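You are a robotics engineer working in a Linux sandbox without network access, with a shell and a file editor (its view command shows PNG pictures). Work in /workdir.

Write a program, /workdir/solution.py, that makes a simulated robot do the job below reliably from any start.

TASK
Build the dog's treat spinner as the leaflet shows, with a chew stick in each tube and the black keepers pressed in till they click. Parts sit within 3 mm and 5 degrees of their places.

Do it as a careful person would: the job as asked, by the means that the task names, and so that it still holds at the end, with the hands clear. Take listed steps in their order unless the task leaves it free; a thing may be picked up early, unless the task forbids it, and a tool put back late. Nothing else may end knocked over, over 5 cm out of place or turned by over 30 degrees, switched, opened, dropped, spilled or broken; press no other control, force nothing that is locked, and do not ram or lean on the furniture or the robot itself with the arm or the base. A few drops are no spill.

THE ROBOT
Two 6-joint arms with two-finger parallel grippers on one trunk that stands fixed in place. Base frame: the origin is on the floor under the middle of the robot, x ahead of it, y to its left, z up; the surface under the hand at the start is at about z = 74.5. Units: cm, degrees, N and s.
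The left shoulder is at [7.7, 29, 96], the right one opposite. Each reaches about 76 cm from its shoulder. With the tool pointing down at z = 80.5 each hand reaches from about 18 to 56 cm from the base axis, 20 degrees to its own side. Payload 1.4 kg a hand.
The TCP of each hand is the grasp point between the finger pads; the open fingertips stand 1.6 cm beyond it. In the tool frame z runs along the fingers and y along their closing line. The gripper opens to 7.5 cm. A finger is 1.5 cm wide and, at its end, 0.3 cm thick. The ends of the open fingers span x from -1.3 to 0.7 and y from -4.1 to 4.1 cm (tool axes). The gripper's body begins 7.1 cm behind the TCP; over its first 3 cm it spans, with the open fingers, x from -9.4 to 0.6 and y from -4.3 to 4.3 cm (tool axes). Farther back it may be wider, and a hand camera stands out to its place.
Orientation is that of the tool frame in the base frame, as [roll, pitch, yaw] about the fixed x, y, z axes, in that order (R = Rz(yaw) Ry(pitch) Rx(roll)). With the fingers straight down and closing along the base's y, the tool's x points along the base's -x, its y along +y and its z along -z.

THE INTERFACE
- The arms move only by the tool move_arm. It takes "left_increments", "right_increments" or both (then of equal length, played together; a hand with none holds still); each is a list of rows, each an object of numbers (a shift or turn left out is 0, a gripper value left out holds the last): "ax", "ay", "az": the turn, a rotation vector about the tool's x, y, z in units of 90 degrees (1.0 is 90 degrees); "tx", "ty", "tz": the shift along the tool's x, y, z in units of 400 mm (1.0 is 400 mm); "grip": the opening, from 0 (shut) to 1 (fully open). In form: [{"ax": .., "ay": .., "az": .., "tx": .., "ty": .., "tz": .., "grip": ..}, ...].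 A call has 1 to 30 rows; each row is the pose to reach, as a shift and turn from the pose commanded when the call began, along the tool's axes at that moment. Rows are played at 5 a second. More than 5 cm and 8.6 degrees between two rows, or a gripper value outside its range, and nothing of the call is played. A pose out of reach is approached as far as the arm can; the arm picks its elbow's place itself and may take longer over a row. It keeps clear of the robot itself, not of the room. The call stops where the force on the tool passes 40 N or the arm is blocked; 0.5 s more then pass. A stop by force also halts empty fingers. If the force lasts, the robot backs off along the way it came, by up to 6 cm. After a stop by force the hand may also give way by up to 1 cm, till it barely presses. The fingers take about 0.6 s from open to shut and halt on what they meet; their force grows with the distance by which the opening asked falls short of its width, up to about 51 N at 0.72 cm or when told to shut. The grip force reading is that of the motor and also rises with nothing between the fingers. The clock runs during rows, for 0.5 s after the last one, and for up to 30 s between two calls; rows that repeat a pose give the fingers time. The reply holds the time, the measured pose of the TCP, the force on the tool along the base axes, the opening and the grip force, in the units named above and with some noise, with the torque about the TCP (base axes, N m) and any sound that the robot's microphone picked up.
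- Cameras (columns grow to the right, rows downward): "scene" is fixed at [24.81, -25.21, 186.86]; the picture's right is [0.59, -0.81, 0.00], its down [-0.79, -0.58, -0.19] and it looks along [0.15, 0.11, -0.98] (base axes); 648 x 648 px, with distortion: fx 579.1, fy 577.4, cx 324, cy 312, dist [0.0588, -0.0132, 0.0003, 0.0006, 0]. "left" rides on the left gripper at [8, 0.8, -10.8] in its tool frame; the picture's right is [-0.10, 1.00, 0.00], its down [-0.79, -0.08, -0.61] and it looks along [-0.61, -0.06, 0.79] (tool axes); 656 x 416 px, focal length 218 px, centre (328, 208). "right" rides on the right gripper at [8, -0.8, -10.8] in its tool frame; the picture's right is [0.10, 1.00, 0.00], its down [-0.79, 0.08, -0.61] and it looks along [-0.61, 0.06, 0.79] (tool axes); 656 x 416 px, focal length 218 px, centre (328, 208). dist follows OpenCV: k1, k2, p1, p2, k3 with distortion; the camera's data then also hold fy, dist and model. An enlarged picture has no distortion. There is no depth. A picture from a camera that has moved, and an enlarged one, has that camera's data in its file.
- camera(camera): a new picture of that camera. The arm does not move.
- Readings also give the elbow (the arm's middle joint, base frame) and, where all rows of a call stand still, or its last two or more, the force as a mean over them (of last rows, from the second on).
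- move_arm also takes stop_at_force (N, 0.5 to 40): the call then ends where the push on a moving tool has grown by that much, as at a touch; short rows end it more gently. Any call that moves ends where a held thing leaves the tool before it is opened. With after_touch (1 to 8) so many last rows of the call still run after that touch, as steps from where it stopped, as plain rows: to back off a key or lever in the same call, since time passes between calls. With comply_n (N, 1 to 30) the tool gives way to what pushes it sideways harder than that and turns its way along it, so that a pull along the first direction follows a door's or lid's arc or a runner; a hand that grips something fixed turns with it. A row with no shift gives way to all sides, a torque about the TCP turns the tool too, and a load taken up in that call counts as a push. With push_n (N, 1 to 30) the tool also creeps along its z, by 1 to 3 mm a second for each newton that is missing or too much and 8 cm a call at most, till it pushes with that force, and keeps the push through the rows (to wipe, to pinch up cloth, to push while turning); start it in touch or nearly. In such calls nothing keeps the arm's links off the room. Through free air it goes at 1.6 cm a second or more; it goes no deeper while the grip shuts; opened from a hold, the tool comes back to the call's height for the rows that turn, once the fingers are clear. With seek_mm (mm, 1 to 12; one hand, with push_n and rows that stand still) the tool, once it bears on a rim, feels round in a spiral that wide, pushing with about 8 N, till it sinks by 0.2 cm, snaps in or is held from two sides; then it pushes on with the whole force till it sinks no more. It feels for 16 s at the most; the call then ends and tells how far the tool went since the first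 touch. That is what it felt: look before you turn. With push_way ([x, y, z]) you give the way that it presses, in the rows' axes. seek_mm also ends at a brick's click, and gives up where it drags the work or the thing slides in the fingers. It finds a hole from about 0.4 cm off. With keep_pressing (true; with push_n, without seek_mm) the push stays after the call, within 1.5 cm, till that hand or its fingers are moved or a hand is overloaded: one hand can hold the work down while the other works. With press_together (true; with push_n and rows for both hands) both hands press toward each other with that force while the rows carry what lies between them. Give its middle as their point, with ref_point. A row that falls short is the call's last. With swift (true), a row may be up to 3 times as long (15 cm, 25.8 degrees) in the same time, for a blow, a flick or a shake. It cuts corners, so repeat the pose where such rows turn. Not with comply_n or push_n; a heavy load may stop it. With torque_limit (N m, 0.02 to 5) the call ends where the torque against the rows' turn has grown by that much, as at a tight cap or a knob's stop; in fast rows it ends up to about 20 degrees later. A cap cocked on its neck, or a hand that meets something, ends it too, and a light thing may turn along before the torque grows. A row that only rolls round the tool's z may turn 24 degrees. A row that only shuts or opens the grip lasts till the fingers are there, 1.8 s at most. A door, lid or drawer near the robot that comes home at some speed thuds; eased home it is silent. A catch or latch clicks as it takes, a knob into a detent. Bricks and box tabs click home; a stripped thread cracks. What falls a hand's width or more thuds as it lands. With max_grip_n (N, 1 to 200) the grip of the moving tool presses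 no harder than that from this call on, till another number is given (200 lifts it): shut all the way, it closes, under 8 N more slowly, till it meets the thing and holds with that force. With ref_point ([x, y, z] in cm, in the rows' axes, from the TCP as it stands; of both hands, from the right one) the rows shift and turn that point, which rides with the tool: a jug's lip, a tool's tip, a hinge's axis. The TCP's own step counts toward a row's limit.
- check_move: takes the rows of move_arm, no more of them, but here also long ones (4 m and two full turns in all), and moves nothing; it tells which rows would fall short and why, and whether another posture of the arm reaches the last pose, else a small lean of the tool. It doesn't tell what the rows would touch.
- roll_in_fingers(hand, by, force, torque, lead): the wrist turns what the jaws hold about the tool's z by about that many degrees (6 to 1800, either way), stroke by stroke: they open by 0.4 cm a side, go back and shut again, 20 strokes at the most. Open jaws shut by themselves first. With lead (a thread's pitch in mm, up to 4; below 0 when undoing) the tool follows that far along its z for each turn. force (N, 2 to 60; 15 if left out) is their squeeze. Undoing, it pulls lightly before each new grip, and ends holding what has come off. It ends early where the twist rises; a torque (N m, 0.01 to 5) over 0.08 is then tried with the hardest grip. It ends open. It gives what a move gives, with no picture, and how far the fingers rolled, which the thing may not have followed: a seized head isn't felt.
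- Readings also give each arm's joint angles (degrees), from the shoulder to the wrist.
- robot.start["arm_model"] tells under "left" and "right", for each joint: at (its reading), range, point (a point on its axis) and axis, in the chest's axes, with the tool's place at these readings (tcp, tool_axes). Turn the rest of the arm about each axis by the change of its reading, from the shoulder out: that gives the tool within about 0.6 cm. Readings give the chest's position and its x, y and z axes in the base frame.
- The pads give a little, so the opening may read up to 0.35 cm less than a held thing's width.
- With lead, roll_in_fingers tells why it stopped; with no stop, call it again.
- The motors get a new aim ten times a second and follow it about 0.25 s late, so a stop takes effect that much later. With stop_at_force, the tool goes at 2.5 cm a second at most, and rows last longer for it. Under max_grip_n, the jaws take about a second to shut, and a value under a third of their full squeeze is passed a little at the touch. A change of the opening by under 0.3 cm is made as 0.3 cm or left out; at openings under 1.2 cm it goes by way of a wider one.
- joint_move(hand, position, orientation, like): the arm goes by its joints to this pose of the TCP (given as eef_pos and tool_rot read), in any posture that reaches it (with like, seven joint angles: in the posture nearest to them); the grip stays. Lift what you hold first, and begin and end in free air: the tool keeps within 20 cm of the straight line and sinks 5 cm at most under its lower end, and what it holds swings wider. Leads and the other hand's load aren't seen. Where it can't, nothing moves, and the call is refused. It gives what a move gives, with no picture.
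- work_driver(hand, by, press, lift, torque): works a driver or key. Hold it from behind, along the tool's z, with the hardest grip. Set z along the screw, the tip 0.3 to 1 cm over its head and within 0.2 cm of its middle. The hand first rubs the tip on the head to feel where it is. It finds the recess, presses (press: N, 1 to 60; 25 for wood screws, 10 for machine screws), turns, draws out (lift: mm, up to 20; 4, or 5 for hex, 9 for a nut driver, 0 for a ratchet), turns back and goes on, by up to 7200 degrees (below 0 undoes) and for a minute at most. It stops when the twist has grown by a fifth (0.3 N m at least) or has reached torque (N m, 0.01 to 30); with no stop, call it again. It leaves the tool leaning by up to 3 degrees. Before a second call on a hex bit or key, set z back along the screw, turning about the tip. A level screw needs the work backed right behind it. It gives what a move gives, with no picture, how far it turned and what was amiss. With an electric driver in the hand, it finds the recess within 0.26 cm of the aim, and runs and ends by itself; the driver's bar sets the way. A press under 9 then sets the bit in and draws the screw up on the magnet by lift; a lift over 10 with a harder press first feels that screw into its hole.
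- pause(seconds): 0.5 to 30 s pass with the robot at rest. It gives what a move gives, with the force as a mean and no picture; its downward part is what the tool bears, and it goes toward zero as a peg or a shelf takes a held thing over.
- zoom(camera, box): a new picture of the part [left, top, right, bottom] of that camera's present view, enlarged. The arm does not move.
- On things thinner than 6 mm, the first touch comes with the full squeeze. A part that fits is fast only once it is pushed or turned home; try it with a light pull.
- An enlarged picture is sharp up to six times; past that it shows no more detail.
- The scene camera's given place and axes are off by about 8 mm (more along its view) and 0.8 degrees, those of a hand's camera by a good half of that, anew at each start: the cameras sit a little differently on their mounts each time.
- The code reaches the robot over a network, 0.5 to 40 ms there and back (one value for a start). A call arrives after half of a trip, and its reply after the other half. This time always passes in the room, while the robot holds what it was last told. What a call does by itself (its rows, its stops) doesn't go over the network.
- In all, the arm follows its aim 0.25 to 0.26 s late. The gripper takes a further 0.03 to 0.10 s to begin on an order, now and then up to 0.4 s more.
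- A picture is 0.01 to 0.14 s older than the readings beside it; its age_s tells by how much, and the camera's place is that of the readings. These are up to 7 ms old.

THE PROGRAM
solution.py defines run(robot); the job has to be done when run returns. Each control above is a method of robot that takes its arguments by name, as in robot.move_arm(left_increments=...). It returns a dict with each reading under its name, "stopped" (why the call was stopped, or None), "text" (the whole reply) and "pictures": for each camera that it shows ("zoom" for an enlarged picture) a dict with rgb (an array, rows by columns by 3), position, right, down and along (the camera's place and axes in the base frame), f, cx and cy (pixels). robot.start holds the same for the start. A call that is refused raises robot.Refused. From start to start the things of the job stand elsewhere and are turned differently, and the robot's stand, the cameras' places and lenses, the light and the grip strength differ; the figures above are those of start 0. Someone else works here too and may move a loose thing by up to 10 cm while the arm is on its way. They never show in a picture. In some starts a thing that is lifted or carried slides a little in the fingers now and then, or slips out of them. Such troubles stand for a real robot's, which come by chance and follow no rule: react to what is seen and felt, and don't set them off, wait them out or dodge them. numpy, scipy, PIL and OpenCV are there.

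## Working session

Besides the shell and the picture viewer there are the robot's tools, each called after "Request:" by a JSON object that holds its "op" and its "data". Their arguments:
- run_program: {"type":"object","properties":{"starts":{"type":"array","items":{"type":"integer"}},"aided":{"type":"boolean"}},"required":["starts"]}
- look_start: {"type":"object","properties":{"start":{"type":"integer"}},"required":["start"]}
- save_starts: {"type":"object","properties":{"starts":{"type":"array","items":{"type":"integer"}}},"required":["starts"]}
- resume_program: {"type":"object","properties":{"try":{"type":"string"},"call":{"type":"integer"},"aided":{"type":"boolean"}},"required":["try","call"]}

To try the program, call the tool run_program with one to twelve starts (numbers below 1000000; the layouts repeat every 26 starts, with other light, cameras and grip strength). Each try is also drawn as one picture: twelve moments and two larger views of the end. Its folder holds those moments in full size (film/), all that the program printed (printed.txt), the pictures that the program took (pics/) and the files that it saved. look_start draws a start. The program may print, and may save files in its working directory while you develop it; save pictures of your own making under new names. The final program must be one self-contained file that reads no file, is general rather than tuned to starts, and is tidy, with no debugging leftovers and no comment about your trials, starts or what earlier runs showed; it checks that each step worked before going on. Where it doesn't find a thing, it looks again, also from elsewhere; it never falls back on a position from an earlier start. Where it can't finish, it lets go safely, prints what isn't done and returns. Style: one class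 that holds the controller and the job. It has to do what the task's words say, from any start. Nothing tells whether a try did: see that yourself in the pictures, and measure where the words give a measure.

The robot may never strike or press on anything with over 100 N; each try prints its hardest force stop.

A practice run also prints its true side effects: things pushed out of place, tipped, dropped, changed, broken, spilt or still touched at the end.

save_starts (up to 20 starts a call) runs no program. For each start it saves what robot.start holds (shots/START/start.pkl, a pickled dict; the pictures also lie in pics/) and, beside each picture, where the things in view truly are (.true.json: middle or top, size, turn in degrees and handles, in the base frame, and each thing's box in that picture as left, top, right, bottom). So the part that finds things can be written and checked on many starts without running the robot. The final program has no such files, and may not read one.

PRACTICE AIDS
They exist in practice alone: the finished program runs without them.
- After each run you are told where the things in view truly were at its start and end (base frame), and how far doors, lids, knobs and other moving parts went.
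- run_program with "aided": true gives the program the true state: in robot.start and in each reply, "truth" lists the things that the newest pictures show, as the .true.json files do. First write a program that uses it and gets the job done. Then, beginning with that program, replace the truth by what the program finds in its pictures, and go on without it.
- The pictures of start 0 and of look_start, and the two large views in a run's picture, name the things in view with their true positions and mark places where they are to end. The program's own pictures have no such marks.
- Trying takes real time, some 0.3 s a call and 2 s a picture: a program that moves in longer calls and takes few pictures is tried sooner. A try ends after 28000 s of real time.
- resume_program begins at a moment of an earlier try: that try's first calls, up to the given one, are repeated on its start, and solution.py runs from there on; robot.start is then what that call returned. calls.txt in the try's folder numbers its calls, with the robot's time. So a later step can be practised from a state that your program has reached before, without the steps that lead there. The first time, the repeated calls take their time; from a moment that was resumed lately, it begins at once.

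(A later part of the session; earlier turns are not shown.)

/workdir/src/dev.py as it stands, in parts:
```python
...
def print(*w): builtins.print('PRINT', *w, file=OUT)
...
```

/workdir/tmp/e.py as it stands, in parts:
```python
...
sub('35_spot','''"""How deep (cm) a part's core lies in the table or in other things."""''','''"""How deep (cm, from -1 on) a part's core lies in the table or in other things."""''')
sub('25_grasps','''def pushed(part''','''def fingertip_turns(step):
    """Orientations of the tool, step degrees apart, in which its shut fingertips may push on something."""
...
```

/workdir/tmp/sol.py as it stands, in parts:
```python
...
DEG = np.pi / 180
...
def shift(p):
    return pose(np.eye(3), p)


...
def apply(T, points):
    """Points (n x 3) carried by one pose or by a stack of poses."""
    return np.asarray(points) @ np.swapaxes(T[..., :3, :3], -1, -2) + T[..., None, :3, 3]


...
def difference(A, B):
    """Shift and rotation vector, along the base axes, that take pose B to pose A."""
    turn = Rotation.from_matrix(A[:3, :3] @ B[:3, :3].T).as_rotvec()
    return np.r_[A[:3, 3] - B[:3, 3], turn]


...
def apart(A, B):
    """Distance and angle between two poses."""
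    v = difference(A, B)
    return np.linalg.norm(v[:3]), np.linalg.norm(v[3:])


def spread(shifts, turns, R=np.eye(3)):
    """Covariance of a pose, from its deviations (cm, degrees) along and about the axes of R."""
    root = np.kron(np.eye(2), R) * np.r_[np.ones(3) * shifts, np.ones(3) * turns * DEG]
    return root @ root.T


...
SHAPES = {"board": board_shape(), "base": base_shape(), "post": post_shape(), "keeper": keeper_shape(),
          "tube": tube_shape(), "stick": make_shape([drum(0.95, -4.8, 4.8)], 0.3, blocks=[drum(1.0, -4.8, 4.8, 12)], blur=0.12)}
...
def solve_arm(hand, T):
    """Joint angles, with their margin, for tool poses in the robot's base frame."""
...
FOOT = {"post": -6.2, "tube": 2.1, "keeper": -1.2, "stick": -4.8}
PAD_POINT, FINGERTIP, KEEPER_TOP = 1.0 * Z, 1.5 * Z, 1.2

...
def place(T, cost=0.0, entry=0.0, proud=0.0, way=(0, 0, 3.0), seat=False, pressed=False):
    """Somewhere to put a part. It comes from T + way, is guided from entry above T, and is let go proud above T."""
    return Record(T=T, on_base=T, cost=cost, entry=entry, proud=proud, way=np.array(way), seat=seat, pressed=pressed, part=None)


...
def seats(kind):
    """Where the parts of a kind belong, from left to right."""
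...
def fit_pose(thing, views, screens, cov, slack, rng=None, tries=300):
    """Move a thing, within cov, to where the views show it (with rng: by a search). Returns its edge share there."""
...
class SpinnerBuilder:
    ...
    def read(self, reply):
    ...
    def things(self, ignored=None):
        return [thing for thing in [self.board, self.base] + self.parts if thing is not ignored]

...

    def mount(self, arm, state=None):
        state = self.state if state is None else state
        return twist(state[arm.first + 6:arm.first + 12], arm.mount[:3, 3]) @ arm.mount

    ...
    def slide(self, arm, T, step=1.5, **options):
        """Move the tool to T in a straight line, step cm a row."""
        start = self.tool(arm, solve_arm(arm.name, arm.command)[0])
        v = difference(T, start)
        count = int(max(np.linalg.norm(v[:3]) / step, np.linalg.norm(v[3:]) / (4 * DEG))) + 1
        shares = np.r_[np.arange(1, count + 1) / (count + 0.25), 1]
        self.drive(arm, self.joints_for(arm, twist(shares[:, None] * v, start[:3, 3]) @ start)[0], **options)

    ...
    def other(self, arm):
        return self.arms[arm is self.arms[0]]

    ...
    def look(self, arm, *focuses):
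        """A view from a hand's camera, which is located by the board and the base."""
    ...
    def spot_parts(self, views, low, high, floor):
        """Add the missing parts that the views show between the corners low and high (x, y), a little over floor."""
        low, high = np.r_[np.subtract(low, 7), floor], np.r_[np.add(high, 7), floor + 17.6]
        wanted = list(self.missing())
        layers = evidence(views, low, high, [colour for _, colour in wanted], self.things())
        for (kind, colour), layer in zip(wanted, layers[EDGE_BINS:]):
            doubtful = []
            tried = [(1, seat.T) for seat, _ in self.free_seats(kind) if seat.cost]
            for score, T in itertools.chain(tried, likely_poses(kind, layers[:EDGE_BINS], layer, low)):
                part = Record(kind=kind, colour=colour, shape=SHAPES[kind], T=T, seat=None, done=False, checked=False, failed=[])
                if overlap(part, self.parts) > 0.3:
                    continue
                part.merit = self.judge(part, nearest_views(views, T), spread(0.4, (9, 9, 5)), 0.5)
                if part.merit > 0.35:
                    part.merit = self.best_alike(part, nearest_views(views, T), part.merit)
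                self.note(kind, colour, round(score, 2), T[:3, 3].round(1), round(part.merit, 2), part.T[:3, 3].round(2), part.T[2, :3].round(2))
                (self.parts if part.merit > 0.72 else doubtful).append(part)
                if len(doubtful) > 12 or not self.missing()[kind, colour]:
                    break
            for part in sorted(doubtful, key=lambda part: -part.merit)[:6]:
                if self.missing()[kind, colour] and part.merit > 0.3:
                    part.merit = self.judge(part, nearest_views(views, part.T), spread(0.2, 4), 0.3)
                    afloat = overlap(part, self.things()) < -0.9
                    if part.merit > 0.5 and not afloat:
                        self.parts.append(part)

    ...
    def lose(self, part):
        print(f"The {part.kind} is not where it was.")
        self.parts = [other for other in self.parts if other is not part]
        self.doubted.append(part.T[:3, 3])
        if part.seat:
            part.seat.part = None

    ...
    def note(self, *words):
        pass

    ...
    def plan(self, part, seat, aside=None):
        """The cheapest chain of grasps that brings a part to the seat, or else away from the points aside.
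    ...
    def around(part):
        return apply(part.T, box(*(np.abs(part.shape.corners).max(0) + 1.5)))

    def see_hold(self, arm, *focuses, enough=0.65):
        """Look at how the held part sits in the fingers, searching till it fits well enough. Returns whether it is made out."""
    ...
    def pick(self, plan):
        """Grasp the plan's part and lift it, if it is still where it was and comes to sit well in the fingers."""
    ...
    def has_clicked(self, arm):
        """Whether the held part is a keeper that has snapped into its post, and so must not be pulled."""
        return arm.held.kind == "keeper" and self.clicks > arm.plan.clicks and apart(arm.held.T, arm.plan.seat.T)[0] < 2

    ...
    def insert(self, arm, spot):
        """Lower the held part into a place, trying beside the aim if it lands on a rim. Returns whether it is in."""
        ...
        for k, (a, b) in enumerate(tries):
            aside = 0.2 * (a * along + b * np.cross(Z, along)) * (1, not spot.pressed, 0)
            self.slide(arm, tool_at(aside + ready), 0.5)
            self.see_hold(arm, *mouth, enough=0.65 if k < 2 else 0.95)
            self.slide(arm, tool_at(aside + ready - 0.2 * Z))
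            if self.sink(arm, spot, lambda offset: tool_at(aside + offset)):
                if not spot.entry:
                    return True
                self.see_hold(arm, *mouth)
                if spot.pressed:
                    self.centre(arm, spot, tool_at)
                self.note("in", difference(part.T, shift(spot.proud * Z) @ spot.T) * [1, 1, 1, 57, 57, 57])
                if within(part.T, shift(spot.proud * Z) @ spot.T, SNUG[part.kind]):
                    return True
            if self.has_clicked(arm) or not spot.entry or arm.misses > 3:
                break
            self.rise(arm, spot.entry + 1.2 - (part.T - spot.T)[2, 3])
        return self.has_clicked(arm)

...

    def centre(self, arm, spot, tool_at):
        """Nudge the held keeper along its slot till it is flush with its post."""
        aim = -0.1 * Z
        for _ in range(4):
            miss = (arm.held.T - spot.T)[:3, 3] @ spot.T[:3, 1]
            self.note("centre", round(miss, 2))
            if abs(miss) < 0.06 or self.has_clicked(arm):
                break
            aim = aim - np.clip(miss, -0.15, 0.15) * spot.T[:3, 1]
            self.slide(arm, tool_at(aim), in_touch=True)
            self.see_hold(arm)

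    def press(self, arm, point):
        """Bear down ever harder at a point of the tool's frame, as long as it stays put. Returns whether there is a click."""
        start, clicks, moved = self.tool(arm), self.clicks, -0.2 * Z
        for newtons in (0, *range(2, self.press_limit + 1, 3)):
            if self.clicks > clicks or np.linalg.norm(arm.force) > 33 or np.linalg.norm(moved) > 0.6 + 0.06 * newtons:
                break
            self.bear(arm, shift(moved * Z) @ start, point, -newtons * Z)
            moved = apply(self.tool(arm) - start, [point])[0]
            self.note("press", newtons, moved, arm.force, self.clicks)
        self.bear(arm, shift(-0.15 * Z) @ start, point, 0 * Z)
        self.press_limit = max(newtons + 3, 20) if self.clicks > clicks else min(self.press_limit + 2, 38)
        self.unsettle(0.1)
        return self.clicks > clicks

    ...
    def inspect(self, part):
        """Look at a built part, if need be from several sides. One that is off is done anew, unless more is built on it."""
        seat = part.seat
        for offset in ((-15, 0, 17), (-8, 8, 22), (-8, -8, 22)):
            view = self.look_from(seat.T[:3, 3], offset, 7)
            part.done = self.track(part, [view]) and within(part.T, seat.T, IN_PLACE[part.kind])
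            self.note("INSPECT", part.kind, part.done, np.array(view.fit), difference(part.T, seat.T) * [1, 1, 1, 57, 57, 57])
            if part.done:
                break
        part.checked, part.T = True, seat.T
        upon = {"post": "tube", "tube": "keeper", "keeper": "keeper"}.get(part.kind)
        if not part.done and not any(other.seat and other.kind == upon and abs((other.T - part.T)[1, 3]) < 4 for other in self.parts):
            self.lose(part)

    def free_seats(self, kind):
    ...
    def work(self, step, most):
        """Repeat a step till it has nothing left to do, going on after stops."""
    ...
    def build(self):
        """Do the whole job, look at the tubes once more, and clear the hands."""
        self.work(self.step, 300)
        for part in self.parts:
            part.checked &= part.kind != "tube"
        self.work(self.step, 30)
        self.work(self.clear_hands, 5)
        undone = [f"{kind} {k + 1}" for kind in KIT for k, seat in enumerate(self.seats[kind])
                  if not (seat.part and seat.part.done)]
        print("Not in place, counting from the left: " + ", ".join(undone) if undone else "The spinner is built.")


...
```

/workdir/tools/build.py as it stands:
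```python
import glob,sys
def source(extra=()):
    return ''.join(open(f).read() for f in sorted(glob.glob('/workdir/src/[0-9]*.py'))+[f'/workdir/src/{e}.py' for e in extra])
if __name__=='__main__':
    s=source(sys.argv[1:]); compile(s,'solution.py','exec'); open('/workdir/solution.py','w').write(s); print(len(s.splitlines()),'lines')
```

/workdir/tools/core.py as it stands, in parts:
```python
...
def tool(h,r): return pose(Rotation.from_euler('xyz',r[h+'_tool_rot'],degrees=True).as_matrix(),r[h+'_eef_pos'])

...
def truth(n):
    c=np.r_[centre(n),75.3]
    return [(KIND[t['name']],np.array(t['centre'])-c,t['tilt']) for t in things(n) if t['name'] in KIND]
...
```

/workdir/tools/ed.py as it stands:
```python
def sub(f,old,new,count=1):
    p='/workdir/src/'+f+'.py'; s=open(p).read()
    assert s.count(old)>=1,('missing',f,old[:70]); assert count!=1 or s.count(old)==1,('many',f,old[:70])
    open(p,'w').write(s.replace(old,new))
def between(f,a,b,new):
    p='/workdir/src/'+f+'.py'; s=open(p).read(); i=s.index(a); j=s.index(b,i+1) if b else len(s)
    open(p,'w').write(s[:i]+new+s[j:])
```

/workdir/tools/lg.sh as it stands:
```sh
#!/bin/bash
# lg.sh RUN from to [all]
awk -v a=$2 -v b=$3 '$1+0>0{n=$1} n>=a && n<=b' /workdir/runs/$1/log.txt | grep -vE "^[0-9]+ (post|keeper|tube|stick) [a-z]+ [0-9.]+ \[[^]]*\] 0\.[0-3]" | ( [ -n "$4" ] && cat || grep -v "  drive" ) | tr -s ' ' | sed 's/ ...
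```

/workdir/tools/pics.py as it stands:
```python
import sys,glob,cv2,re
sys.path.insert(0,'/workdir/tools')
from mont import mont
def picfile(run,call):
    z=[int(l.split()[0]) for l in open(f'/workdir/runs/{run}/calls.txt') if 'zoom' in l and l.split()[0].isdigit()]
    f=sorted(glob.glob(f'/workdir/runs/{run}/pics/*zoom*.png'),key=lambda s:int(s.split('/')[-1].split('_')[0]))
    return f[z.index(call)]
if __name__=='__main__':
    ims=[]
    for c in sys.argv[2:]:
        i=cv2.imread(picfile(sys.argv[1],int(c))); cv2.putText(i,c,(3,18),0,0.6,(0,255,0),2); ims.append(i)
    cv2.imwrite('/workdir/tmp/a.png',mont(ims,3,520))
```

```bash
cd /workdir && for s in 13 4 5 8 9; do echo $s; grep -E "INSPECT (tube|stick)" runs/020_start$s/log.txt | tail -9 | tr -s ' ' ; done; tools/lg.sh 020_start8 705 745 1; cat tools/core.py
```

```text
13
447 INSPECT tube True [0.91 0.94] [ 0.09 0. -0.02 -0.29 -0.18 -1.13]
502 INSPECT tube True [0.97 0.9 ] [ 0.08 0.09 0.04 0.12 -0.83 0.07]
578 INSPECT tube True [0.81 0.92] [ 0.1 0.05 -0.02 -0.35 -0.27 -0.98]
913 INSPECT stick True [0.94 0.91] [ 0.09 -0.01 0.09 0.11 4.54 -0.13]
947 INSPECT stick True [0.97 0.89] [-0.03 -0.07 -0.01 0.13 -0.09 0.01]
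982 INSPECT stick True [0.87 0.9 ] [ 0.04 -0.03 0.01 0.06 0.09 0. ]
985 INSPECT tube True [0.96 0.92] [ 0.02 0.04 0.02 -0.34 2.22 -0.58]
988 INSPECT tube True [0.96 0.91] [ 0.05 0.05 -0.04 -0.04 1.51 0.2 ]
991 INSPECT tube True [0.86 0.88] [ 0. -0.03 -0.06 -0.11 2.24 0.97]
4
294 INSPECT tube True [0.94 0.91] [ 0.14 -0.01 -0.06 -0.03 0.02 0.41]
328 INSPECT tube True [0.94 0.93] [ 0.03 0.1 0.07 0.05 -0.42 -0.41]
362 INSPECT tube True [0.88 0.87] [ 0.04 0.08 0.07 0.11 -0.4 0.12]
768 INSPECT stick True [0.92 0.95] [-0.18 0.08 -0.23 0. -2.34 0.19]
803 INSPECT stick True [0.94 0.87] [-0.01 -0.01 -0. 0.02 -0.03 -0.01]
838 INSPECT stick True [0.89 0.88] [ 0.02 0.03 0. -0.05 0.05 -0.03]
842 INSPECT tube True [0.95 0.88] [ 0.2 -0. 0.11 -0.12 -2.13 -0.96]
845 INSPECT tube True [0.9 0.91] [ 0.11 -0.07 0.01 -0.09 -0.37 -0.57]
849 INSPECT tube True [0.95 0.9 ] [ 0.06 -0.06 0.02 -0.02 -1.22 -0.74]
5
245 INSPECT tube True [0.96 0.96] [-0.01 -0.04 0.09 0.29 -0.22 1.43]
277 INSPECT tube True [0.94 0.95] [ 0.09 -0.07 0.02 -0.2 -0.77 -0.35]
378 INSPECT tube True [0.94 0.9 ] [ 0.05 -0.08 0.07 -0.03 -1.4 -0.67]
674 INSPECT stick True [0.97 0.94] [-0.03 -0.07 -0.01 0.15 -0.04 -0.01]
708 INSPECT stick True [0.94 0.87] [ 0.02 0.11 0.01 -0.21 0.07 -0. ]
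741 INSPECT stick True [0.92 0.93] [-0.06 -0.01 -0.02 0.02 -0.12 -0.03]
744 INSPECT tube True [0.98 0.92] [ 0.03 -0.03 0.03 0.02 0.41 -0.95]
747 INSPECT tube True [0.96 0.89] [ 0.11 -0.11 -0.02 -0.19 -1.62 0.92]
751 INSPECT tube True [0.95 0.94] [ 0.05 0.02 0.03 -0.11 -0.96 -1.22]
8
418 INSPECT tube True [0.87 0.86] [ 0.06 -0.09 0.06 -0.01 -0.01 0.68]
671 INSPECT stick True [0.88 0.81] [-0.17 0. -0.2 0.28 -1.84 0.04]
705 INSPECT stick True [0.68 0.81] [ 0.04 -0. 0.01 0.02 0.1 0. ]
739 INSPECT stick True [0.96 0.85] [ 0.17 -0.11 0.14 1.53 5.31 -0.14]
742 INSPECT tube True [0.96 0.86] [ 0.1 0.01 -0.1 -0.24 -0.61 1.19]
745 INSPECT tube True [0.97 0.78] [-0.05 -0.02 0.06 0.04 -0.17 0.53]
748 INSPECT tube False [0.96 0.88] [ 0.05 0.04 -0.19 -0.04 4.91 -0.31]
751 INSPECT tube False [0.96 0.85] [-0.19 0.02 0.07 -0.61 4.24 2.26]
755 INSPECT tube False [0.9 0.93] [-0.17 0.06 0.16 0.9 4.64 -0.2 ]
9
458 INSPECT tube True [0.93 0.9 ] [ 0.09 0.07 0.02 0.13 -1.09 -0.04]
491 INSPECT tube True [0.95 0.9 ] [ 0.08 0.1 0.05 0.15 -0.85 0.33]
824 INSPECT stick True [0.93 0.9 ] [ 0.08 0.06 0.02 -0.45 4.39 -0.06]
857 INSPECT stick True [0.92 0.82] [-0.06 -0.03 -0.02 0.08 -0.12 -0.02]
890 INSPECT stick False [0.97 0.88] [0. 0. 0. 0. 0. 0.]
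893 INSPECT stick True [0.95 0.86] [-0.07 -0.01 -0.02 0.02 -0.15 -0.02]
896 INSPECT tube True [0.96 0.88] [ 0.03 0.07 -0.06 -0.13 -0.56 -1.01]
899 INSPECT tube True [0.96 0.86] [ 0.12 -0.05 -0.04 -0.05 -1.45 1.18]
902 INSPECT tube True [0.96 0.89] [ 0.16 0.02 0.03 -0.03 -2.44 3.88]
705 track stick 0.73 [0.04 -0. 0.01 0.02 0.1 0.]
705 INSPECT stick True [0.68 0.81] [0.04 -0. 0.01 0.02 0.1 0.]
705 PLAN stick right 11.6 2.0 [-12.53 -35.08 4.74] z [0.45 -0.47 -0.76] x [-0.54 0.54 -0.65] [[0. 0. 4.2]]
706 drive l 24 t965 [-24.34 45.54 40.83] err [0.2 0.06 0.07 0.27 -0.3 -0.2] F [1.1 1.7 0.9]
707 drive r 17 t969 [-13.01 -34.5 13.32] err [-0.05 0.02 0.12 0.16 -0.11 0.01] F [1.4 1.7 0.4]
709 track stick 0.86 [0.08 0.03 0.03 0.15 0.04 0.06]
710 drive r 2 t970 [-12.92 -34.46 13.31] err [-0.05 0.05 0.09 0.33 -0.25 -0.19] F [0.6 0.3 0.2]
711 drive r 4 t972 [-12.82 -34.48 9.79] err [0.09 0.07 0.07 0.3 -0.37 -0.22] F [-1.7 -0.3 1.3]
712 grip 0 1.82 18.1 F [0. -0.6 0.5]
713 drive r 4 t976 [-12.86 -34.56 12.99] err [0.02 -0.04 -0.24 0.07 0.11 -0.11] F [-0.4 0.8 -1.5]
715 hold [0.94 0.] 0.86 [-0.05 -0.01 0.01 0.03 -1.26 -0.02]
715 put True [0.02 -6.21 10.8] [0. 0. 1.] tool z [0.54 0.31 -0.78]
716 drive r 19 t980 [-0.36 -6.49 25.51] err [-0.09 0.09 -0.02 -0.04 0. 0.24] F [0.6 0.2 -0.1]
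718 hold [0.94 0.87] 0.87 [-0.02 -0. -0.01 0.03 0.23 -0.02]
719 drive r 3 t982 [-0.57 -6.49 24.44] err [-0.12 0.01 0.08 -0.16 0. 0.28] F [-2.1 -1.4 -1.3]
722 hold [0.93 0.87] 0.91 [-0.01 -0. -0.01 0.02 0.2 -0.02]
723 drive r 2 t983 [-0.52 -6.44 24.13] err [-0.04 0.06 -0.01 -0.33 0.19 0.09] F [-1.8 -0.9 -0.9]
724 drive r 2 t984 [-0.44 -6.49 23.2] err [0.04 0.02 -0.2 -0.47 0.44 -0.01] F [3.4 2.7 0.7]
724 sink 7.65 0 [-0.02 -0.07 7.48] [3.4 2.7 0.7]
725 drive r 3 t985 [-0.45 -6.43 21.97] err [0.02 0.08 -0.19 -0.45 0.44 -0.13] F [2.5 2.3 0.7]
725 sink 6.4 0 [-0.03 -0.01 6.25] [2.5 2.3 0.7]
726 drive r 3 t986 [-0.45 -6.44 20.66] err [0.02 0.07 -0.24 -0.38 0.47 -0.17] F [2.2 2.2 0.8]
726 sink 5.15 0 [-0.03 -0.01 4.94] [2.2 2.2 0.8]
727 drive r 3 t987 [-0.48 -6.56 19.47] err [-0. -0.06 -0.19 -0.36 0.46 -0.28] F [3.9 2.4 0.4]
727 sink 3.9 0 [-0.06 -0.13 3.75] [3.9 2.4 0.4]
728 drive r 3 t988 [-0.48 -6.66 18.22] err [0. -0.15 -0.19 -0.46 0.5 -0.36] F [4.7 2.6 0.3]
728 sink 2.65 0 [-0.06 -0.24 2.5] [4.7 2.6 0.3]
729 drive r 3 t990 [-0.54 -6.6 16.84] err [-0.06 -0.09 -0.31 -0.44 0.5 -0.28] F [1.7 2.1 -0.2]
729 sink 1.4 0 [-0.12 -0.18 1.12] [1.7 2.1 -0.2]
730 drive r 3 t991 [-0.45 -6.54 15.87] err [0.03 -0.04 -0.01 -0.28 0.23 -0.29] F [0.7 1.3 0.7]
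730 sink 0.15 0 [0.01 -0.09 0.16] [0.7 1.3 0.7]
733 hold [0.96 0.91] 0.41 [-0.01 -0. -0.01 0. 0.14 0.]
733 hold [0.96 0.91] 0.54 [-0.03 0. 0.01 0.1 4.48 -0.09]
733 hold [0.96 0.91] 0.55 [-0.08 0. -0.02 0.08 2.86 -0.06]
733 hold [0.96 0.91] 0.55 [-0.08 0. -0.02 0.04 2.76 -0.03]
733 in [0.62 -0.15 0.17 -2.59 3.76 -0.15]
734 grip 3.3200000000000003 3.33 0.0 F [1.5 1.2 0.5]
735 drive r 4 t994 [0. -6.58 19.43] err [-0.05 0.01 0.12 0.11 -0.05 0.07] F [-2.5 -2. -0.2]
736 drive r 28 t1000 [-23.32 -59.83 39.32] err [0.15 0.01 0.01 -0.3 0. 0.07] F [1. -1.1 1.3]
737 drive l 22 t1005 [-4.96 -1.72 20.52] err [-0.03 -0.05 0.14 0.25 -0.22 -0.28] F [-1.6 0.2 -0.1]
739 track stick 0.39 [-0.01 -0.12 -0. 0.23 -0.03 -0.02]
739 track stick 0.75 [0.17 -0.11 0.14 1.53 5.31 -0.14]
739 INSPECT stick True [0.96 0.85] [0.17 -0.11 0.14 1.53 5.31 -0.14]
740 drive l 8 t1008 [-3.06 7.38 20.99] err [0.12 -0.05 0.09 -0.19 -0.29 0.02] F [-4. 1.1 -1.6]
742 track tube 0.78 [0.1 0.01 -0.1 -0.24 -0.61 1.19]
742 INSPECT tube True [0.96 0.86] [0.1 0.01 -0.1 -0.24 -0.61 1.19]
743 drive l 5 t1010 [-4.64 2.57 20.6] err [0.11 -0.04 0.14 -0.14 0.14 -0.2] F [3.4 -0.9 0.7]
745 track tube 0.65 [-0.05 -0.02 0.06 0.04 -0.17 0.53]
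745 INSPECT tube True [0.97 0.78] [-0.05 -0.02 0.06 0.04 -0.17 0.53]
import os
os.environ['OPENBLAS_NUM_THREADS']='1'
import glob,sys
sys.path.insert(0,'/workdir/tools')
from u import *
import build
open('/workdir/tmp/sol.py','w').write(build.source()); sys.path.insert(0,'/workdir/tmp')
from sol import *
def draw(tile,seen,motion=np.eye(4),edges=True,col=(255,0,255),im=None):
    if im is None:
        im=(255*(tile.rgb/255).clip(0,1)**0.75).astype(np.uint8).copy(); im[tile.free==0]//=2
        if edges: im[tile.pixels[:,1],tile.pixels[:,0]]=(0,255,255)
    for s in seen:
        if s.tile is tile:
            for q in project(tile,apply(inverse(tile.view.T)@motion,s.points)): cv2.circle(im,tuple(int(v*16) for v in q.clip(-999,9999)),20,col,-1,cv2.LINE_AA,4)
    return im
def tool(h,r): return pose(Rotation.from_euler('xyz',r[h+'_tool_rot'],degrees=True).as_matrix(),r[h+'_eef_pos'])

KIND={'forked post':'post','axle keeper':'keeper','treat tube':'tube','chew stick':'stick'}
class Fake:
    def __init__(s,n): s.start=start(n%26)
def load_survey(run):
    n=int(run.split('start')[1]); st,cov,V=pickle.load(open(f'/workdir/runs/{run}/survey.pkl','rb'))
    b=SpinnerBuilder(Fake(n)); b.state=st if len(st)==43 else np.insert(st,4,[0,0,0]); views=[]
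    for T,bl,pics in V:
        v=make_view(T,pics[0],bl); v.tiles+=[make_tile(p,v) for p in pics[1:]]; v.mat=np.median(colours_at(MAT_POINTS,v,b.things()),0); views.append(v)
    return b,views,n%26
def truth(n):
    c=np.r_[centre(n),75.3]
    return [(KIND[t['name']],np.array(t['centre'])-c,t['tilt']) for t in things(n) if t['name'] in KIND]
def crops(b,p,views=None,size=220,zoomonly=False):
    out=[]
    for s in sightings(p,views or p.views,b.things()):
        if zoomonly and s.tile is s.tile.view.tiles[0]: continue
        uv=project(s.tile,apply(inverse(s.tile.view.T),s.points)); c=(uv.min(0)+uv.max(0))/2; r=np.ptp(uv,axis=0).max()*.7+4; k=size/2/r
        M=np.array([[k,0,size/2-k*c[0]],[0,k,size/2-k*c[1]]]); im=cv2.warpAffine(draw(s.tile,[],edges=False),M,(size,size))
        for q in (s.tile.edges@M[:,:2].T+M[:,2]).round().astype(int):
            if 0<=q.min() and q.max()<size: im[q[1],q[0]]=(0,255,255)
        for q in uv@M[:,:2].T+M[:,2]: cv2.circle(im,tuple(int(v*16) for v in q),14,(255,0,255),-1,cv2.LINE_AA,4)
        out.append(im)
    return out

import pics as _pics, functools
@functools.lru_cache(None)
def _files(run):
    z=[int(l.split()[0]) for l in open(f'/workdir/runs/{run}/calls.txt') if 'zoom' in l and l.split()[0].isdigit()]
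    f=sorted(glob.glob(f'/workdir/runs/{run}/pics/*zoom*.png'),key=lambda s:int(s.split('/')[-1].split('_')[0]))
    return dict(zip(z,f))
def records(run):
    out={}
    with open(f'/workdir/runs/{run}/views.pkl','rb') as f:
        while True:
            try: r=pickle.load(f); out[r['n']]=r
            except Exception: return out
def world(run,r):
    b=SpinnerBuilder(Fake(int(run.split('start')[1]))); b.state=r['state'].copy(); b.cov=r['before'][1].copy(); b.base.T=b.base_pose(b.state)
    for seat in itertools.chain(*b.seats.values()): seat.T=b.base.T@seat.on_base
    arm=b.arms[r['arm']=='right']; arm.q=r['q']; arm.opening=r['opening']; b.other(arm).q=REST[b.other(arm).name]
    for kind,colour,T,seat,held in r['parts']:
        p=Record(kind=kind,colour=colour,shape=SHAPES[kind],T=T,seat=None,done=False,failed=[],checked=True); b.parts.append(p)
        if seat is not None:
            p.seat=min(b.seats[kind],key=lambda s:abs(s.on_base[1,3]-seat[1,3])); p.seat.part=p; p.done=True; p.on_base=inverse(b.base.T)@T
        if held: arm.held,arm.hold=p,r['hold']
    return b,arm
def getview(run,r):
    P=[dict(p,rgb=cv2.imread(_files(run)[p['call']])[:,:,::-1].copy()) for p in r['pics']]
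    v=make_view(r['T'],P[0],r['blinds']); v.tiles+=[make_tile(p,v) for p in P[1:]]; v.mat=r['mat']; v.fit=r['fit']; return v
def overlay(b,v,things=None,edges=False):
    seen=[s for t in things or b.things() for s in sightings(t,[v],b.things())]
    return [draw(t,seen,edges=edges) for t in v.tiles]
def true_poses(run,R):
    """per record: true centres of parts in the frame of the estimated base, via the true base"""
    base=np.r_[centre(int(run.split('start')[1])%26),75.3]; out={}
    for n,r in R.items():
        for t in r['truth'] or []:
            if t['name']=='spinner base': base=np.r_[t['centre'][:2],75.3]
        out[n]=[(KIND[t['name']],np.array(t['centre'])-base+np.r_[r['state'][4:6],0],t) for t in r['truth'] or [] if t['name'] in KIND]
    return out
```

```bash
cd /workdir && cat > tmp/sh.py <<'E'
import glob,sys
for pat in sys.argv[1:]:
  for d in sorted(glob.glob(f'/workdir/runs/{pat}*')):
    L=open(d+'/log.txt').read().splitlines(); kind=None
    for i,l in enumerate(L):
        w=l.split()
        if len(w)<2: continue
        if w[1]=='PLAN': kind=w[2]
        if w[1]=='in' and kind=='stick':
            H=[x for x in L[i-5:i] if x.split()[0]==w[0] and x.split()[1]=='hold']
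            print(d[-8:],w[0],' | '.join(x.split(']')[1].split('[')[0].strip()+' '+x.split('[')[2].replace(']','').split()[4] for x in H))
E
python3 tmp/sh.py 020 019 018
```

```text
_start13 907 0.21 -0.05 | 0.55 12.14 | 0.45 19.83 | 0.57 1.32
_start13 941 0.69 0.13
_start13 976 0.71 0.16
0_start4 762 0.65 0.11
0_start4 797 0.58 0.33 | 0.59 2.32 | 0.6 2.31 | 0.59 2.32
0_start4 832 0.65 0.1
0_start5 668 0.54 0.33 | 0.57 1.85 | 0.57 1.85 | 0.57 1.85
0_start5 702 0.63 -0.08 | 0.68 -0.78 | 0.68 -0.78 | 0.64 1.46
0_start5 735 0.62 0.25 | 0.62 2.79 | 0.62 2.79 | 0.62 2.76
0_start8 665 0.7 0.19
0_start8 699 0.55 0.26 | 0.59 2.42 | 0.6 2.53 | 0.6 2.45
0_start8 733 0.41 0.14 | 0.54 4.48 | 0.55 2.86 | 0.55 2.76
0_start9 786 0.44 0.38 | 0.42 2.63 | 0.49 3.9 | 0.55 19.23
0_start9 802 0.45 0.29 | 0.54 18.63 | 0.51 19.08 | 0.54 18.63
0_start9 818 0.46 0.4 | 0.45 3.34 | 0.45 3.15 | 0.31 2.83
0_start9 851 0.59 0.24 | 0.59 1.42 | 0.59 1.42 | 0.59 1.42
0_start9 884 0.65 0.24
_start19 1065 0.57 0.12 | 0.56 1.08
_start19 1099 0.26 -0. | 0.26 0.
_start19 1132 0.26 0.07 | 0.5 1.18
9_start2 786 0.64 0.13 | 0.65 0.9
9_start2 820 0.46 -0.02 | 0.44 -0.16
9_start2 855 0.52 -0.01 | 0.49 0.15
_start21 965 0.58 0.06 | 0.57 -0.54
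_start21 998 0.54 -0.02 | 0.53 -0.21
_start21 1031 0.61 -0.75 | 0.55 0.4
_start24 1027 0.52 -0. | 0.54 1.78
_start24 1062 0.64 0.17 | 0.65 1.21
_start24 1096 0.0 -0. | 0.0 -0.
8_start1 710 0.62 0.36 | 0.65 2.5
8_start1 744 0.53 0.32 | 0.52 1.57
8_start1 779 0.62 0.15 | 0.61 0.6
8_start6 2208 0.5 0.37 | 0.5 2.73
8_start6 2243 0.61 0.02 | 0.64 2.04
8_start6 2274 0.81 0.73
8_start6 2307 0.64 -0.08 | 0.67 -0.17
8_start7 1550 0.53 0.28 | 0.53 1.46
8_start7 1583 0.52 0.41 | 0.52 1.9
8_start7 1617 0.7 0.01
```

```bash
cd /workdir && cat > tmp/e1.py <<'E'
import sys; sys.path.insert(0,'/workdir/tools')
from ed import *
sub('80_act','''                self.see_hold(arm, *mouth)
                if spot.pressed:
                    self.centre(arm, spot, tool_at)
''','''                self.see_hold(arm, *mouth, enough=0 if part.kind == "stick" else 0.65)
                if spot.seat and part.kind in ("keeper", "stick"):
                    self.centre(arm, spot)
''')
between('80_act','    def centre(self','    def press(self','''    def centre(self, arm, seat):
        """Nudge the held part to the middle of its seat: a keeper along its slot, a stick both ways in its tube."""
        axes, point, step = seat.T[:3, :2], FOOT["stick"] * Z, 0.4
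        if seat.pressed:
            axes, point, step = seat.T[:3, 1:2], 0 * Z, 0.15
        for _ in range(4):
            miss = apply(arm.held.T - seat.T, [point])[0] @ axes
            self.note("centre", miss)
            if np.abs(miss).max() < 0.06 or self.has_clicked(arm):
                break
            self.slide(arm, shift(-axes @ miss.clip(-step, step)) @ self.aim(arm), in_touch=True)
            self.see_hold(arm, enough=0.65 * seat.pressed)

''')
sub('40_robot','''    def mount(self, arm, state=None):''','''    def aim(self, arm):
        """True pose at which the tool would be if it did not trail its command."""
        return self.tool(arm, solve_arm(arm.name, arm.command)[0])

    def mount(self, arm, state=None):''')
sub('40_robot','''        start = self.tool(arm, solve_arm(arm.name, arm.command)[0])
''','''        start = self.aim(arm)
''')
sub('90_job','''        if not part.done and not any(other.seat and other.kind == upon and abs((other.T - part.T)[1, 3]) < 4 for other in self.parts):
            self.lose(part)
''','''        if not (part.done or any(other.part and abs((other.on_base - seat.on_base)[1, 3]) < 4 for other in self.seats.get(upon, ()))):
            self.lose(part)
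        elif part.kind == "stick":
            self.balance(self.moving, part)

    def balance(self, arm, stick):
        """Watch the tube around a stick swing. If it swings far, the stick stands off centre: take it to set it in anew."""
        seat, angles = stick.seat, []
        hanger = min(self.seats["tube"], key=lambda other: apart(other.T, seat.T)[0])
        swing = 6 * DEG * np.r_[-FOOT["tube"] * hanger.T[:3, 0], hanger.T[:3, 1]]
        for _ in range(4):
            view = self.look(arm, self.around(stick))
            tube = Record(shape=SHAPES["tube"], T=hanger.T)
            share = fit_pose(tube, [view], self.things(hanger.part), spread(0.07, 0.5) + np.outer(swing, swing), 0.4, self.rng)
            self.note("swing", round(share, 2), difference(tube.T, hanger.T) * [1, 1, 1, 57, 57, 57])
            if share > 0.55:
                angles.append(difference(tube.T, hanger.T)[3:] @ hanger.T[:3, 1] / DEG)
        widest = np.abs(angles).max(initial=0)
        stick.done = widest < 5
        if widest > SWING_LIMIT and seat.resets < 2 and (plan := self.plan(stick, seat)):
            seat.resets += 1
            seat.on_base = shift(-0.04 * np.mean(angles) * X) @ seat.on_base
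            stick.seat, stick.checked, seat.part = None, False, None
            self.pick(plan)
''')
sub('90_job','''        """Do the whole job, look at the tubes once more, and clear the hands."""''','''        """Do the whole job, look at the sticks and their tubes once more, and clear the hands."""''')
sub('90_job','''part.kind != "tube"
        self.work(self.step, 30)''','''part.kind != "stick"
        self.work(self.step, 40)''')
sub('25_grasps','''seat=seat, pressed=pressed, part=None)''','''seat=seat, pressed=pressed,
                  part=None, resets=0)''')
sub('25_grasps','''PAD_POINT, FINGERTIP''','''SWING_LIMIT = 4
PAD_POINT, FINGERTIP''')
sub('60_find','''                    if part.merit > 0.5 and not afloat:''','''                    if part.merit > 0.5 and not afloat and part.T[0, 3] < 13:''')
E
python3 tmp/e1.py && grep -n "part.checked\|\.checked" src/*.py; python3 - <<'E'
import sys; sys.path.insert(0,'/workdir/tools')
from core import *
for n in range(26):
    print(n,[ (k,p.round(0).tolist()) for k,p,t in truth(n) if p[0]>9])
E
```

```text
src/90_job.py:13:        part.checked, part.T = True, seat.T
src/90_job.py:37:            stick.seat, stick.checked, seat.part = None, False, None
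src/90_job.py:78:        unchecked = next((part for part in self.parts if part.seat and not part.checked), None)
src/90_job.py:146:            part.checked &= part.kind != "stick"
0 []
1 []
2 []
3 []
4 []
5 []
6 []
7 []
8 []
9 []
10 []
11 []
12 []
13 []
14 []
15 []
16 []
17 []
18 []
19 []
20 []
21 []
22 []
23 []
24 []
25 [('tube', [11.0, -48.0, 1.0])]
```

```bash
cd /workdir && python3 tools/build.py dev
```

```text
1945 lines
```

Request:
{"op": "run_program", "data": {"starts": [10,11,12,14,15], "aided": true}}

```text
start 10: the program ran to its end; ended at 893 s after 776 calls; force stops 0; side effects: none; picture: runs/021_start10/film.png
truly, at the start (base frame, cm): forked post middle [53.3, 45.2, 77.8], turned 19.0 degrees; forked post middle [39.0, 48.6, 76.2], turned -32.0 degrees; forked post middle [48.6, 52.5, 75.8], turned -118.0 degrees; forked post middle [50.9, 36.8, 77.8], turned 178.0 degrees; treat tube middle [58.8, -23.5, 80.0], turned 158.0 degrees; chew stick middle [43.2, -13.5, 80.1], turned -90.0 degrees; treat tube middle [59.2, -14.6, 80.0], turned 67.0 degrees; chew stick middle [43.2, -20.5, 80.1], turned -90.0 degrees; treat tube middle [49.0, -30.4, 80.0], turned 115.0 degrees; chew stick middle [43.2, -27.5, 80.1], turned -90.0 degrees; axle keeper middle [60.9, 33.5, 76.2], turned 151.0 degrees; axle keeper middle [43.6, 23.6, 76.2], turned 25.0 degrees; axle keeper middle [39.8, 29.6, 76.2], turned 123.0 degrees; axle keeper middle [39.9, 6.9, 76.2], turned -130.0 degrees; spinner work board middle [55.7, 7.5, 75.9], turned -90.0 degrees; spinner base middle [55.7, 7.5, 76.4], turned -90.0 degrees
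truly, at the end (base frame, cm): forked post middle [55.7, 4.4, 82.1], turned 90.0 degrees; forked post middle [55.6, 10.6, 82.1], turned -90.0 degrees; forked post middle [55.6, 16.8, 82.1], turned -89.0 degrees; forked post middle [55.7, -1.8, 82.1], turned 90.0 degrees; treat tube middle [55.6, 13.7, 84.6], turned 91.0 degrees; chew stick middle [55.5, 13.7, 86.1], turned -60.0 degrees; treat tube middle [55.6, 7.5, 84.6], turned 91.0 degrees; chew stick middle [55.7, 7.4, 86.1], turned -77.0 degrees; treat tube middle [55.7, 1.3, 84.6], turned 90.0 degrees; chew stick middle [55.6, 1.2, 86.1], turned -15.0 degrees; axle keeper middle [55.6, 10.6, 88.5], turned 90.0 degrees; axle keeper middle [55.7, -1.8, 88.5], turned -90.0 degrees; axle keeper middle [55.7, 4.4, 88.5], turned 90.0 degrees; axle keeper middle [55.6, 16.8, 88.5], turned 91.0 degrees; tea towel middle [30.0, 85.2, 88.2], its own corners [[13.3, 96.5, 88.0], [13.5, 96.1, 88.2], [14.2, 96.2, 88.3], [14.6, 96.2, 88.6]], 27% lying open

start 11: the program ran to its end; ended at 1250 s after 1107 calls; force stops 0; side effects: none; picture: runs/021_start11/film.png
truly, at the start (base frame, cm): forked post middle [55.4, 15.5, 76.2], turned -99.0 degrees; forked post middle [34.7, -5.5, 76.2], turned -5.0 degrees; forked post middle [32.4, 28.7, 75.9], turned -22.0 degrees; forked post middle [35.3, 19.0, 77.1], turned 180.0 degrees; treat tube middle [43.7, -60.4, 76.4], turned -5.0 degrees; chew stick middle [38.2, -33.5, 80.1], turned -90.0 degrees; treat tube middle [36.3, -25.2, 80.0], turned -10.0 degrees; chew stick middle [38.2, -40.5, 80.1], turned -90.0 degrees; treat tube middle [52.4, -39.8, 80.0], turned 5.0 degrees; chew stick middle [38.2, -47.5, 80.1], turned -90.0 degrees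; axle keeper middle [36.8, 1.5, 76.2], turned 146.0 degrees; axle keeper middle [38.8, 29.4, 75.8], turned 90.0 degrees; axle keeper middle [37.7, -17.9, 76.2], turned -60.0 degrees; axle keeper middle [32.7, 7.0, 76.0], turned 180.0 degrees; spinner base middle [50.7, -12.5, 76.4], turned -90.0 degrees; spinner work board middle [50.7, -12.5, 75.9], turned -90.0 degrees
truly, at the end (base frame, cm): forked post middle [50.7, -9.4, 82.1], turned -90.0 degrees; forked post middle [50.7, -21.8, 82.1], turned 90.0 degrees; forked post middle [50.7, -3.2, 82.1], turned -91.0 degrees; forked post middle [50.7, -15.6, 82.1], turned 90.0 degrees; treat tube middle [50.7, -6.3, 84.6], turned 90.0 degrees; chew stick middle [50.8, -12.5, 86.1], turned -76.0 degrees; treat tube middle [50.7, -12.5, 84.6], turned 90.0 degrees; chew stick middle [50.8, -6.3, 86.1], turned -16.0 degrees; treat tube middle [50.7, -18.8, 84.6], turned 90.0 degrees; chew stick middle [50.7, -18.7, 86.1], turned 45.0 degrees; axle keeper middle [50.7, -9.4, 88.5], turned 90.0 degrees; axle keeper middle [50.7, -15.6, 88.5], turned -91.0 degrees; axle keeper middle [50.7, -21.8, 88.5], turned -90.0 degrees; axle keeper middle [50.7, -3.2, 88.5], turned 89.0 degrees; tea towel middle [25.0, 65.2, 88.2], its own corners [[8.3, 76.5, 88.0], [8.5, 76.1, 88.2], [9.2, 76.2, 88.3], [9.6, 76.2, 88.6]], 27% lying open; ironing board middle [15.0, 65.0, 43.9], turned 0.0 degrees

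start 12: the program ran to its end; ended at 1260 s after 970 calls; force stops 0; side effects: none; picture: runs/021_start12/film.png
truly, at the start (base frame, cm): forked post middle [39.2, 25.1, 77.3], turned 14.0 degrees; forked post middle [51.8, 27.5, 76.2], turned 77.0 degrees; forked post middle [34.4, 10.3, 76.2], turned -16.0 degrees; forked post middle [35.3, -1.2, 76.2], turned 0.0 degrees; treat tube middle [45.8, -32.6, 80.0], turned 23.0 degrees; chew stick middle [38.2, -23.5, 80.1], turned -90.0 degrees; treat tube middle [49.9, -23.7, 80.0], turned -27.0 degrees; chew stick middle [38.2, -30.5, 80.1], turned -90.0 degrees; treat tube middle [56.3, -42.1, 80.0], turned -106.0 degrees; chew stick middle [38.2, -37.5, 80.1], turned -90.0 degrees; axle keeper middle [34.2, 31.8, 76.2], turned 146.0 degrees; axle keeper middle [51.9, 36.5, 76.2], turned 7.0 degrees; axle keeper middle [53.2, 14.5, 76.2], turned -62.0 degrees; axle keeper middle [34.9, -14.1, 76.2], turned -167.0 degrees; spinner base middle [50.7, -2.5, 76.4], turned -90.0 degrees; spinner work board middle [50.7, -2.5, 75.9], turned -90.0 degrees
truly, at the end (base frame, cm): forked post middle [50.7, -11.8, 82.1], turned -90.0 degrees; forked post middle [50.7, 0.6, 82.1], turned -90.0 degrees; forked post middle [50.7, 6.8, 82.1], turned -90.0 degrees; forked post middle [50.7, -5.6, 82.1], turned -90.0 degrees; treat tube middle [50.7, 3.7, 84.6], turned 90.0 degrees; chew stick middle [50.4, -8.7, 86.1], turned -90.0 degrees; treat tube middle [50.6, -2.5, 84.6], turned 90.0 degrees; chew stick middle [50.8, 3.6, 86.1], turned -105.0 degrees; treat tube middle [50.9, -8.8, 84.7], turned -90.0 degrees; chew stick middle [50.8, -2.7, 86.1], turned -60.0 degrees; axle keeper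 middle [50.7, -11.8, 88.5], turned -90.0 degrees; axle keeper middle [50.7, 0.6, 88.5], turned 90.0 degrees; axle keeper middle [50.7, 6.8, 88.5], turned 90.0 degrees; axle keeper middle [50.7, -5.6, 88.5], turned 89.0 degrees

start 14: the program ran to its end; ended at 453 s after 355 calls; force stops 0; side effects: none; picture: runs/021_start14/film.png
truly, at the start (base frame, cm): forked post middle [52.9, 17.2, 76.2], turned 98.0 degrees; forked post middle [45.4, 4.9, 78.4], turned 93.0 degrees; forked post middle [46.9, 40.5, 75.4], turned -104.0 degrees; forked post middle [35.3, -3.4, 76.2], turned 21.0 degrees; treat tube middle [37.4, -55.1, 76.4], turned -3.0 degrees; chew stick middle [38.2, -28.5, 80.1], turned -90.0 degrees; treat tube middle [55.9, -31.4, 80.0], turned 76.0 degrees; chew stick middle [38.2, -35.5, 80.1], turned -90.0 degrees; treat tube middle [56.0, -47.9, 80.0], turned 130.0 degrees; chew stick middle [38.2, -42.5, 80.1], turned -90.0 degrees; axle keeper middle [34.2, 32.8, 76.2], turned 139.0 degrees; axle keeper middle [40.9, 5.9, 76.2], turned -15.0 degrees; axle keeper middle [51.0, 27.5, 76.2], turned 91.0 degrees; axle keeper middle [56.4, 32.2, 76.2], turned 79.0 degrees; tea towel middle [25.0, 70.2, 88.2], its own corners [[8.3, 81.5, 88.0], [8.5, 81.1, 88.2], [9.2, 81.2, 88.3], [9.6, 81.2, 88.6]], 27% lying open; ironing board middle [15.0, 70.0, 43.9], turned 0.0 degrees
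truly, at the end (base frame, cm): forked post middle [50.7, -10.6, 82.1], turned -90.0 degrees; forked post middle [50.7, -4.4, 82.1], turned 90.0 degrees; forked post middle [46.9, 40.5, 75.4], turned -104.0 degrees; forked post middle [50.7, -16.8, 82.1], turned 90.0 degrees; treat tube middle [37.4, -55.1, 76.4], turned -3.0 degrees; chew stick middle [38.2, -28.5, 80.1], turned -90.0 degrees; treat tube middle [55.9, -31.4, 80.0], turned 76.0 degrees; chew stick middle [38.2, -35.5, 80.1], turned -90.0 degrees; treat tube middle [56.0, -47.9, 80.0], turned 130.0 degrees; chew stick middle [38.2, -42.5, 80.1], turned -90.0 degrees; axle keeper middle [34.2, 32.8, 76.2], turned 139.0 degrees; axle keeper middle [40.9, 5.9, 76.2], turned -16.0 degrees; axle keeper middle [51.0, 27.5, 76.2], turned 90.0 degrees; axle keeper middle [56.4, 32.2, 76.2], turned 78.0 degrees

start 15: the program ran to its end; ended at 1066 s after 903 calls; force stops 0; side effects: none; picture: runs/021_start15/film.png
truly, at the start (base frame, cm): forked post middle [34.8, 9.3, 76.2], turned -31.0 degrees; forked post middle [53.3, 23.4, 76.2], turned -65.0 degrees; forked post middle [34.7, 19.1, 81.5], turned -74.0 degrees; forked post middle [51.5, 7.3, 78.0], turned -90.0 degrees; treat tube middle [51.3, -36.1, 80.0], turned -160.0 degrees; chew stick middle [38.2, -28.5, 80.1], turned -90.0 degrees; treat tube middle [53.8, -28.3, 80.0], turned 89.0 degrees; chew stick middle [38.2, -35.5, 80.1], turned -90.0 degrees; treat tube middle [42.7, -55.7, 76.4], turned -163.0 degrees; chew stick middle [38.2, -42.5, 80.1], turned -90.0 degrees; axle keeper middle [33.9, 27.5, 76.2], turned 172.0 degrees; axle keeper middle [42.2, 20.5, 76.2], turned -21.0 degrees; axle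 keeper middle [34.3, -8.2, 76.2], turned -136.0 degrees; axle keeper middle [38.9, 0.7, 76.2], turned 93.0 degrees; spinner work board middle [50.7, -7.5, 75.9], turned -90.0 degrees; spinner base middle [50.7, -7.5, 76.4], turned -90.0 degrees
truly, at the end (base frame, cm): forked post middle [50.7, 1.8, 82.1], turned -90.0 degrees; forked post middle [50.7, -4.4, 82.1], turned -90.0 degrees; forked post middle [50.7, -10.6, 82.1], turned -90.0 degrees; forked post middle [50.7, -16.8, 82.1], turned 89.0 degrees; treat tube middle [50.6, -1.3, 84.7], turned -90.0 degrees; chew stick middle [50.9, -1.6, 86.1], turned 74.0 degrees; treat tube middle [50.7, -7.4, 84.6], turned 90.0 degrees; chew stick middle [50.7, -6.9, 86.1], turned 89.0 degrees; treat tube middle [50.7, -13.7, 84.6], turned 90.0 degrees; chew stick middle [50.7, -13.7, 86.1], turned 165.0 degrees; axle keeper middle [50.7, 1.7, 88.5], turned 90.0 degrees; axle keeper middle [50.7, -4.4, 88.5], turned 90.0 degrees; axle keeper middle [50.7, -10.6, 88.5], turned 90.0 degrees; axle keeper middle [50.7, -16.8, 88.5], turned -91.0 degrees; tea towel middle [25.0, 70.2, 88.2], its own corners [[8.3, 81.5, 88.0], [8.5, 81.1, 88.2], [9.2, 81.2, 88.3], [9.6, 81.2, 88.6]], 27% lying open; ironing board middle [15.0, 70.0, 43.9], turned 0.0 degrees
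```

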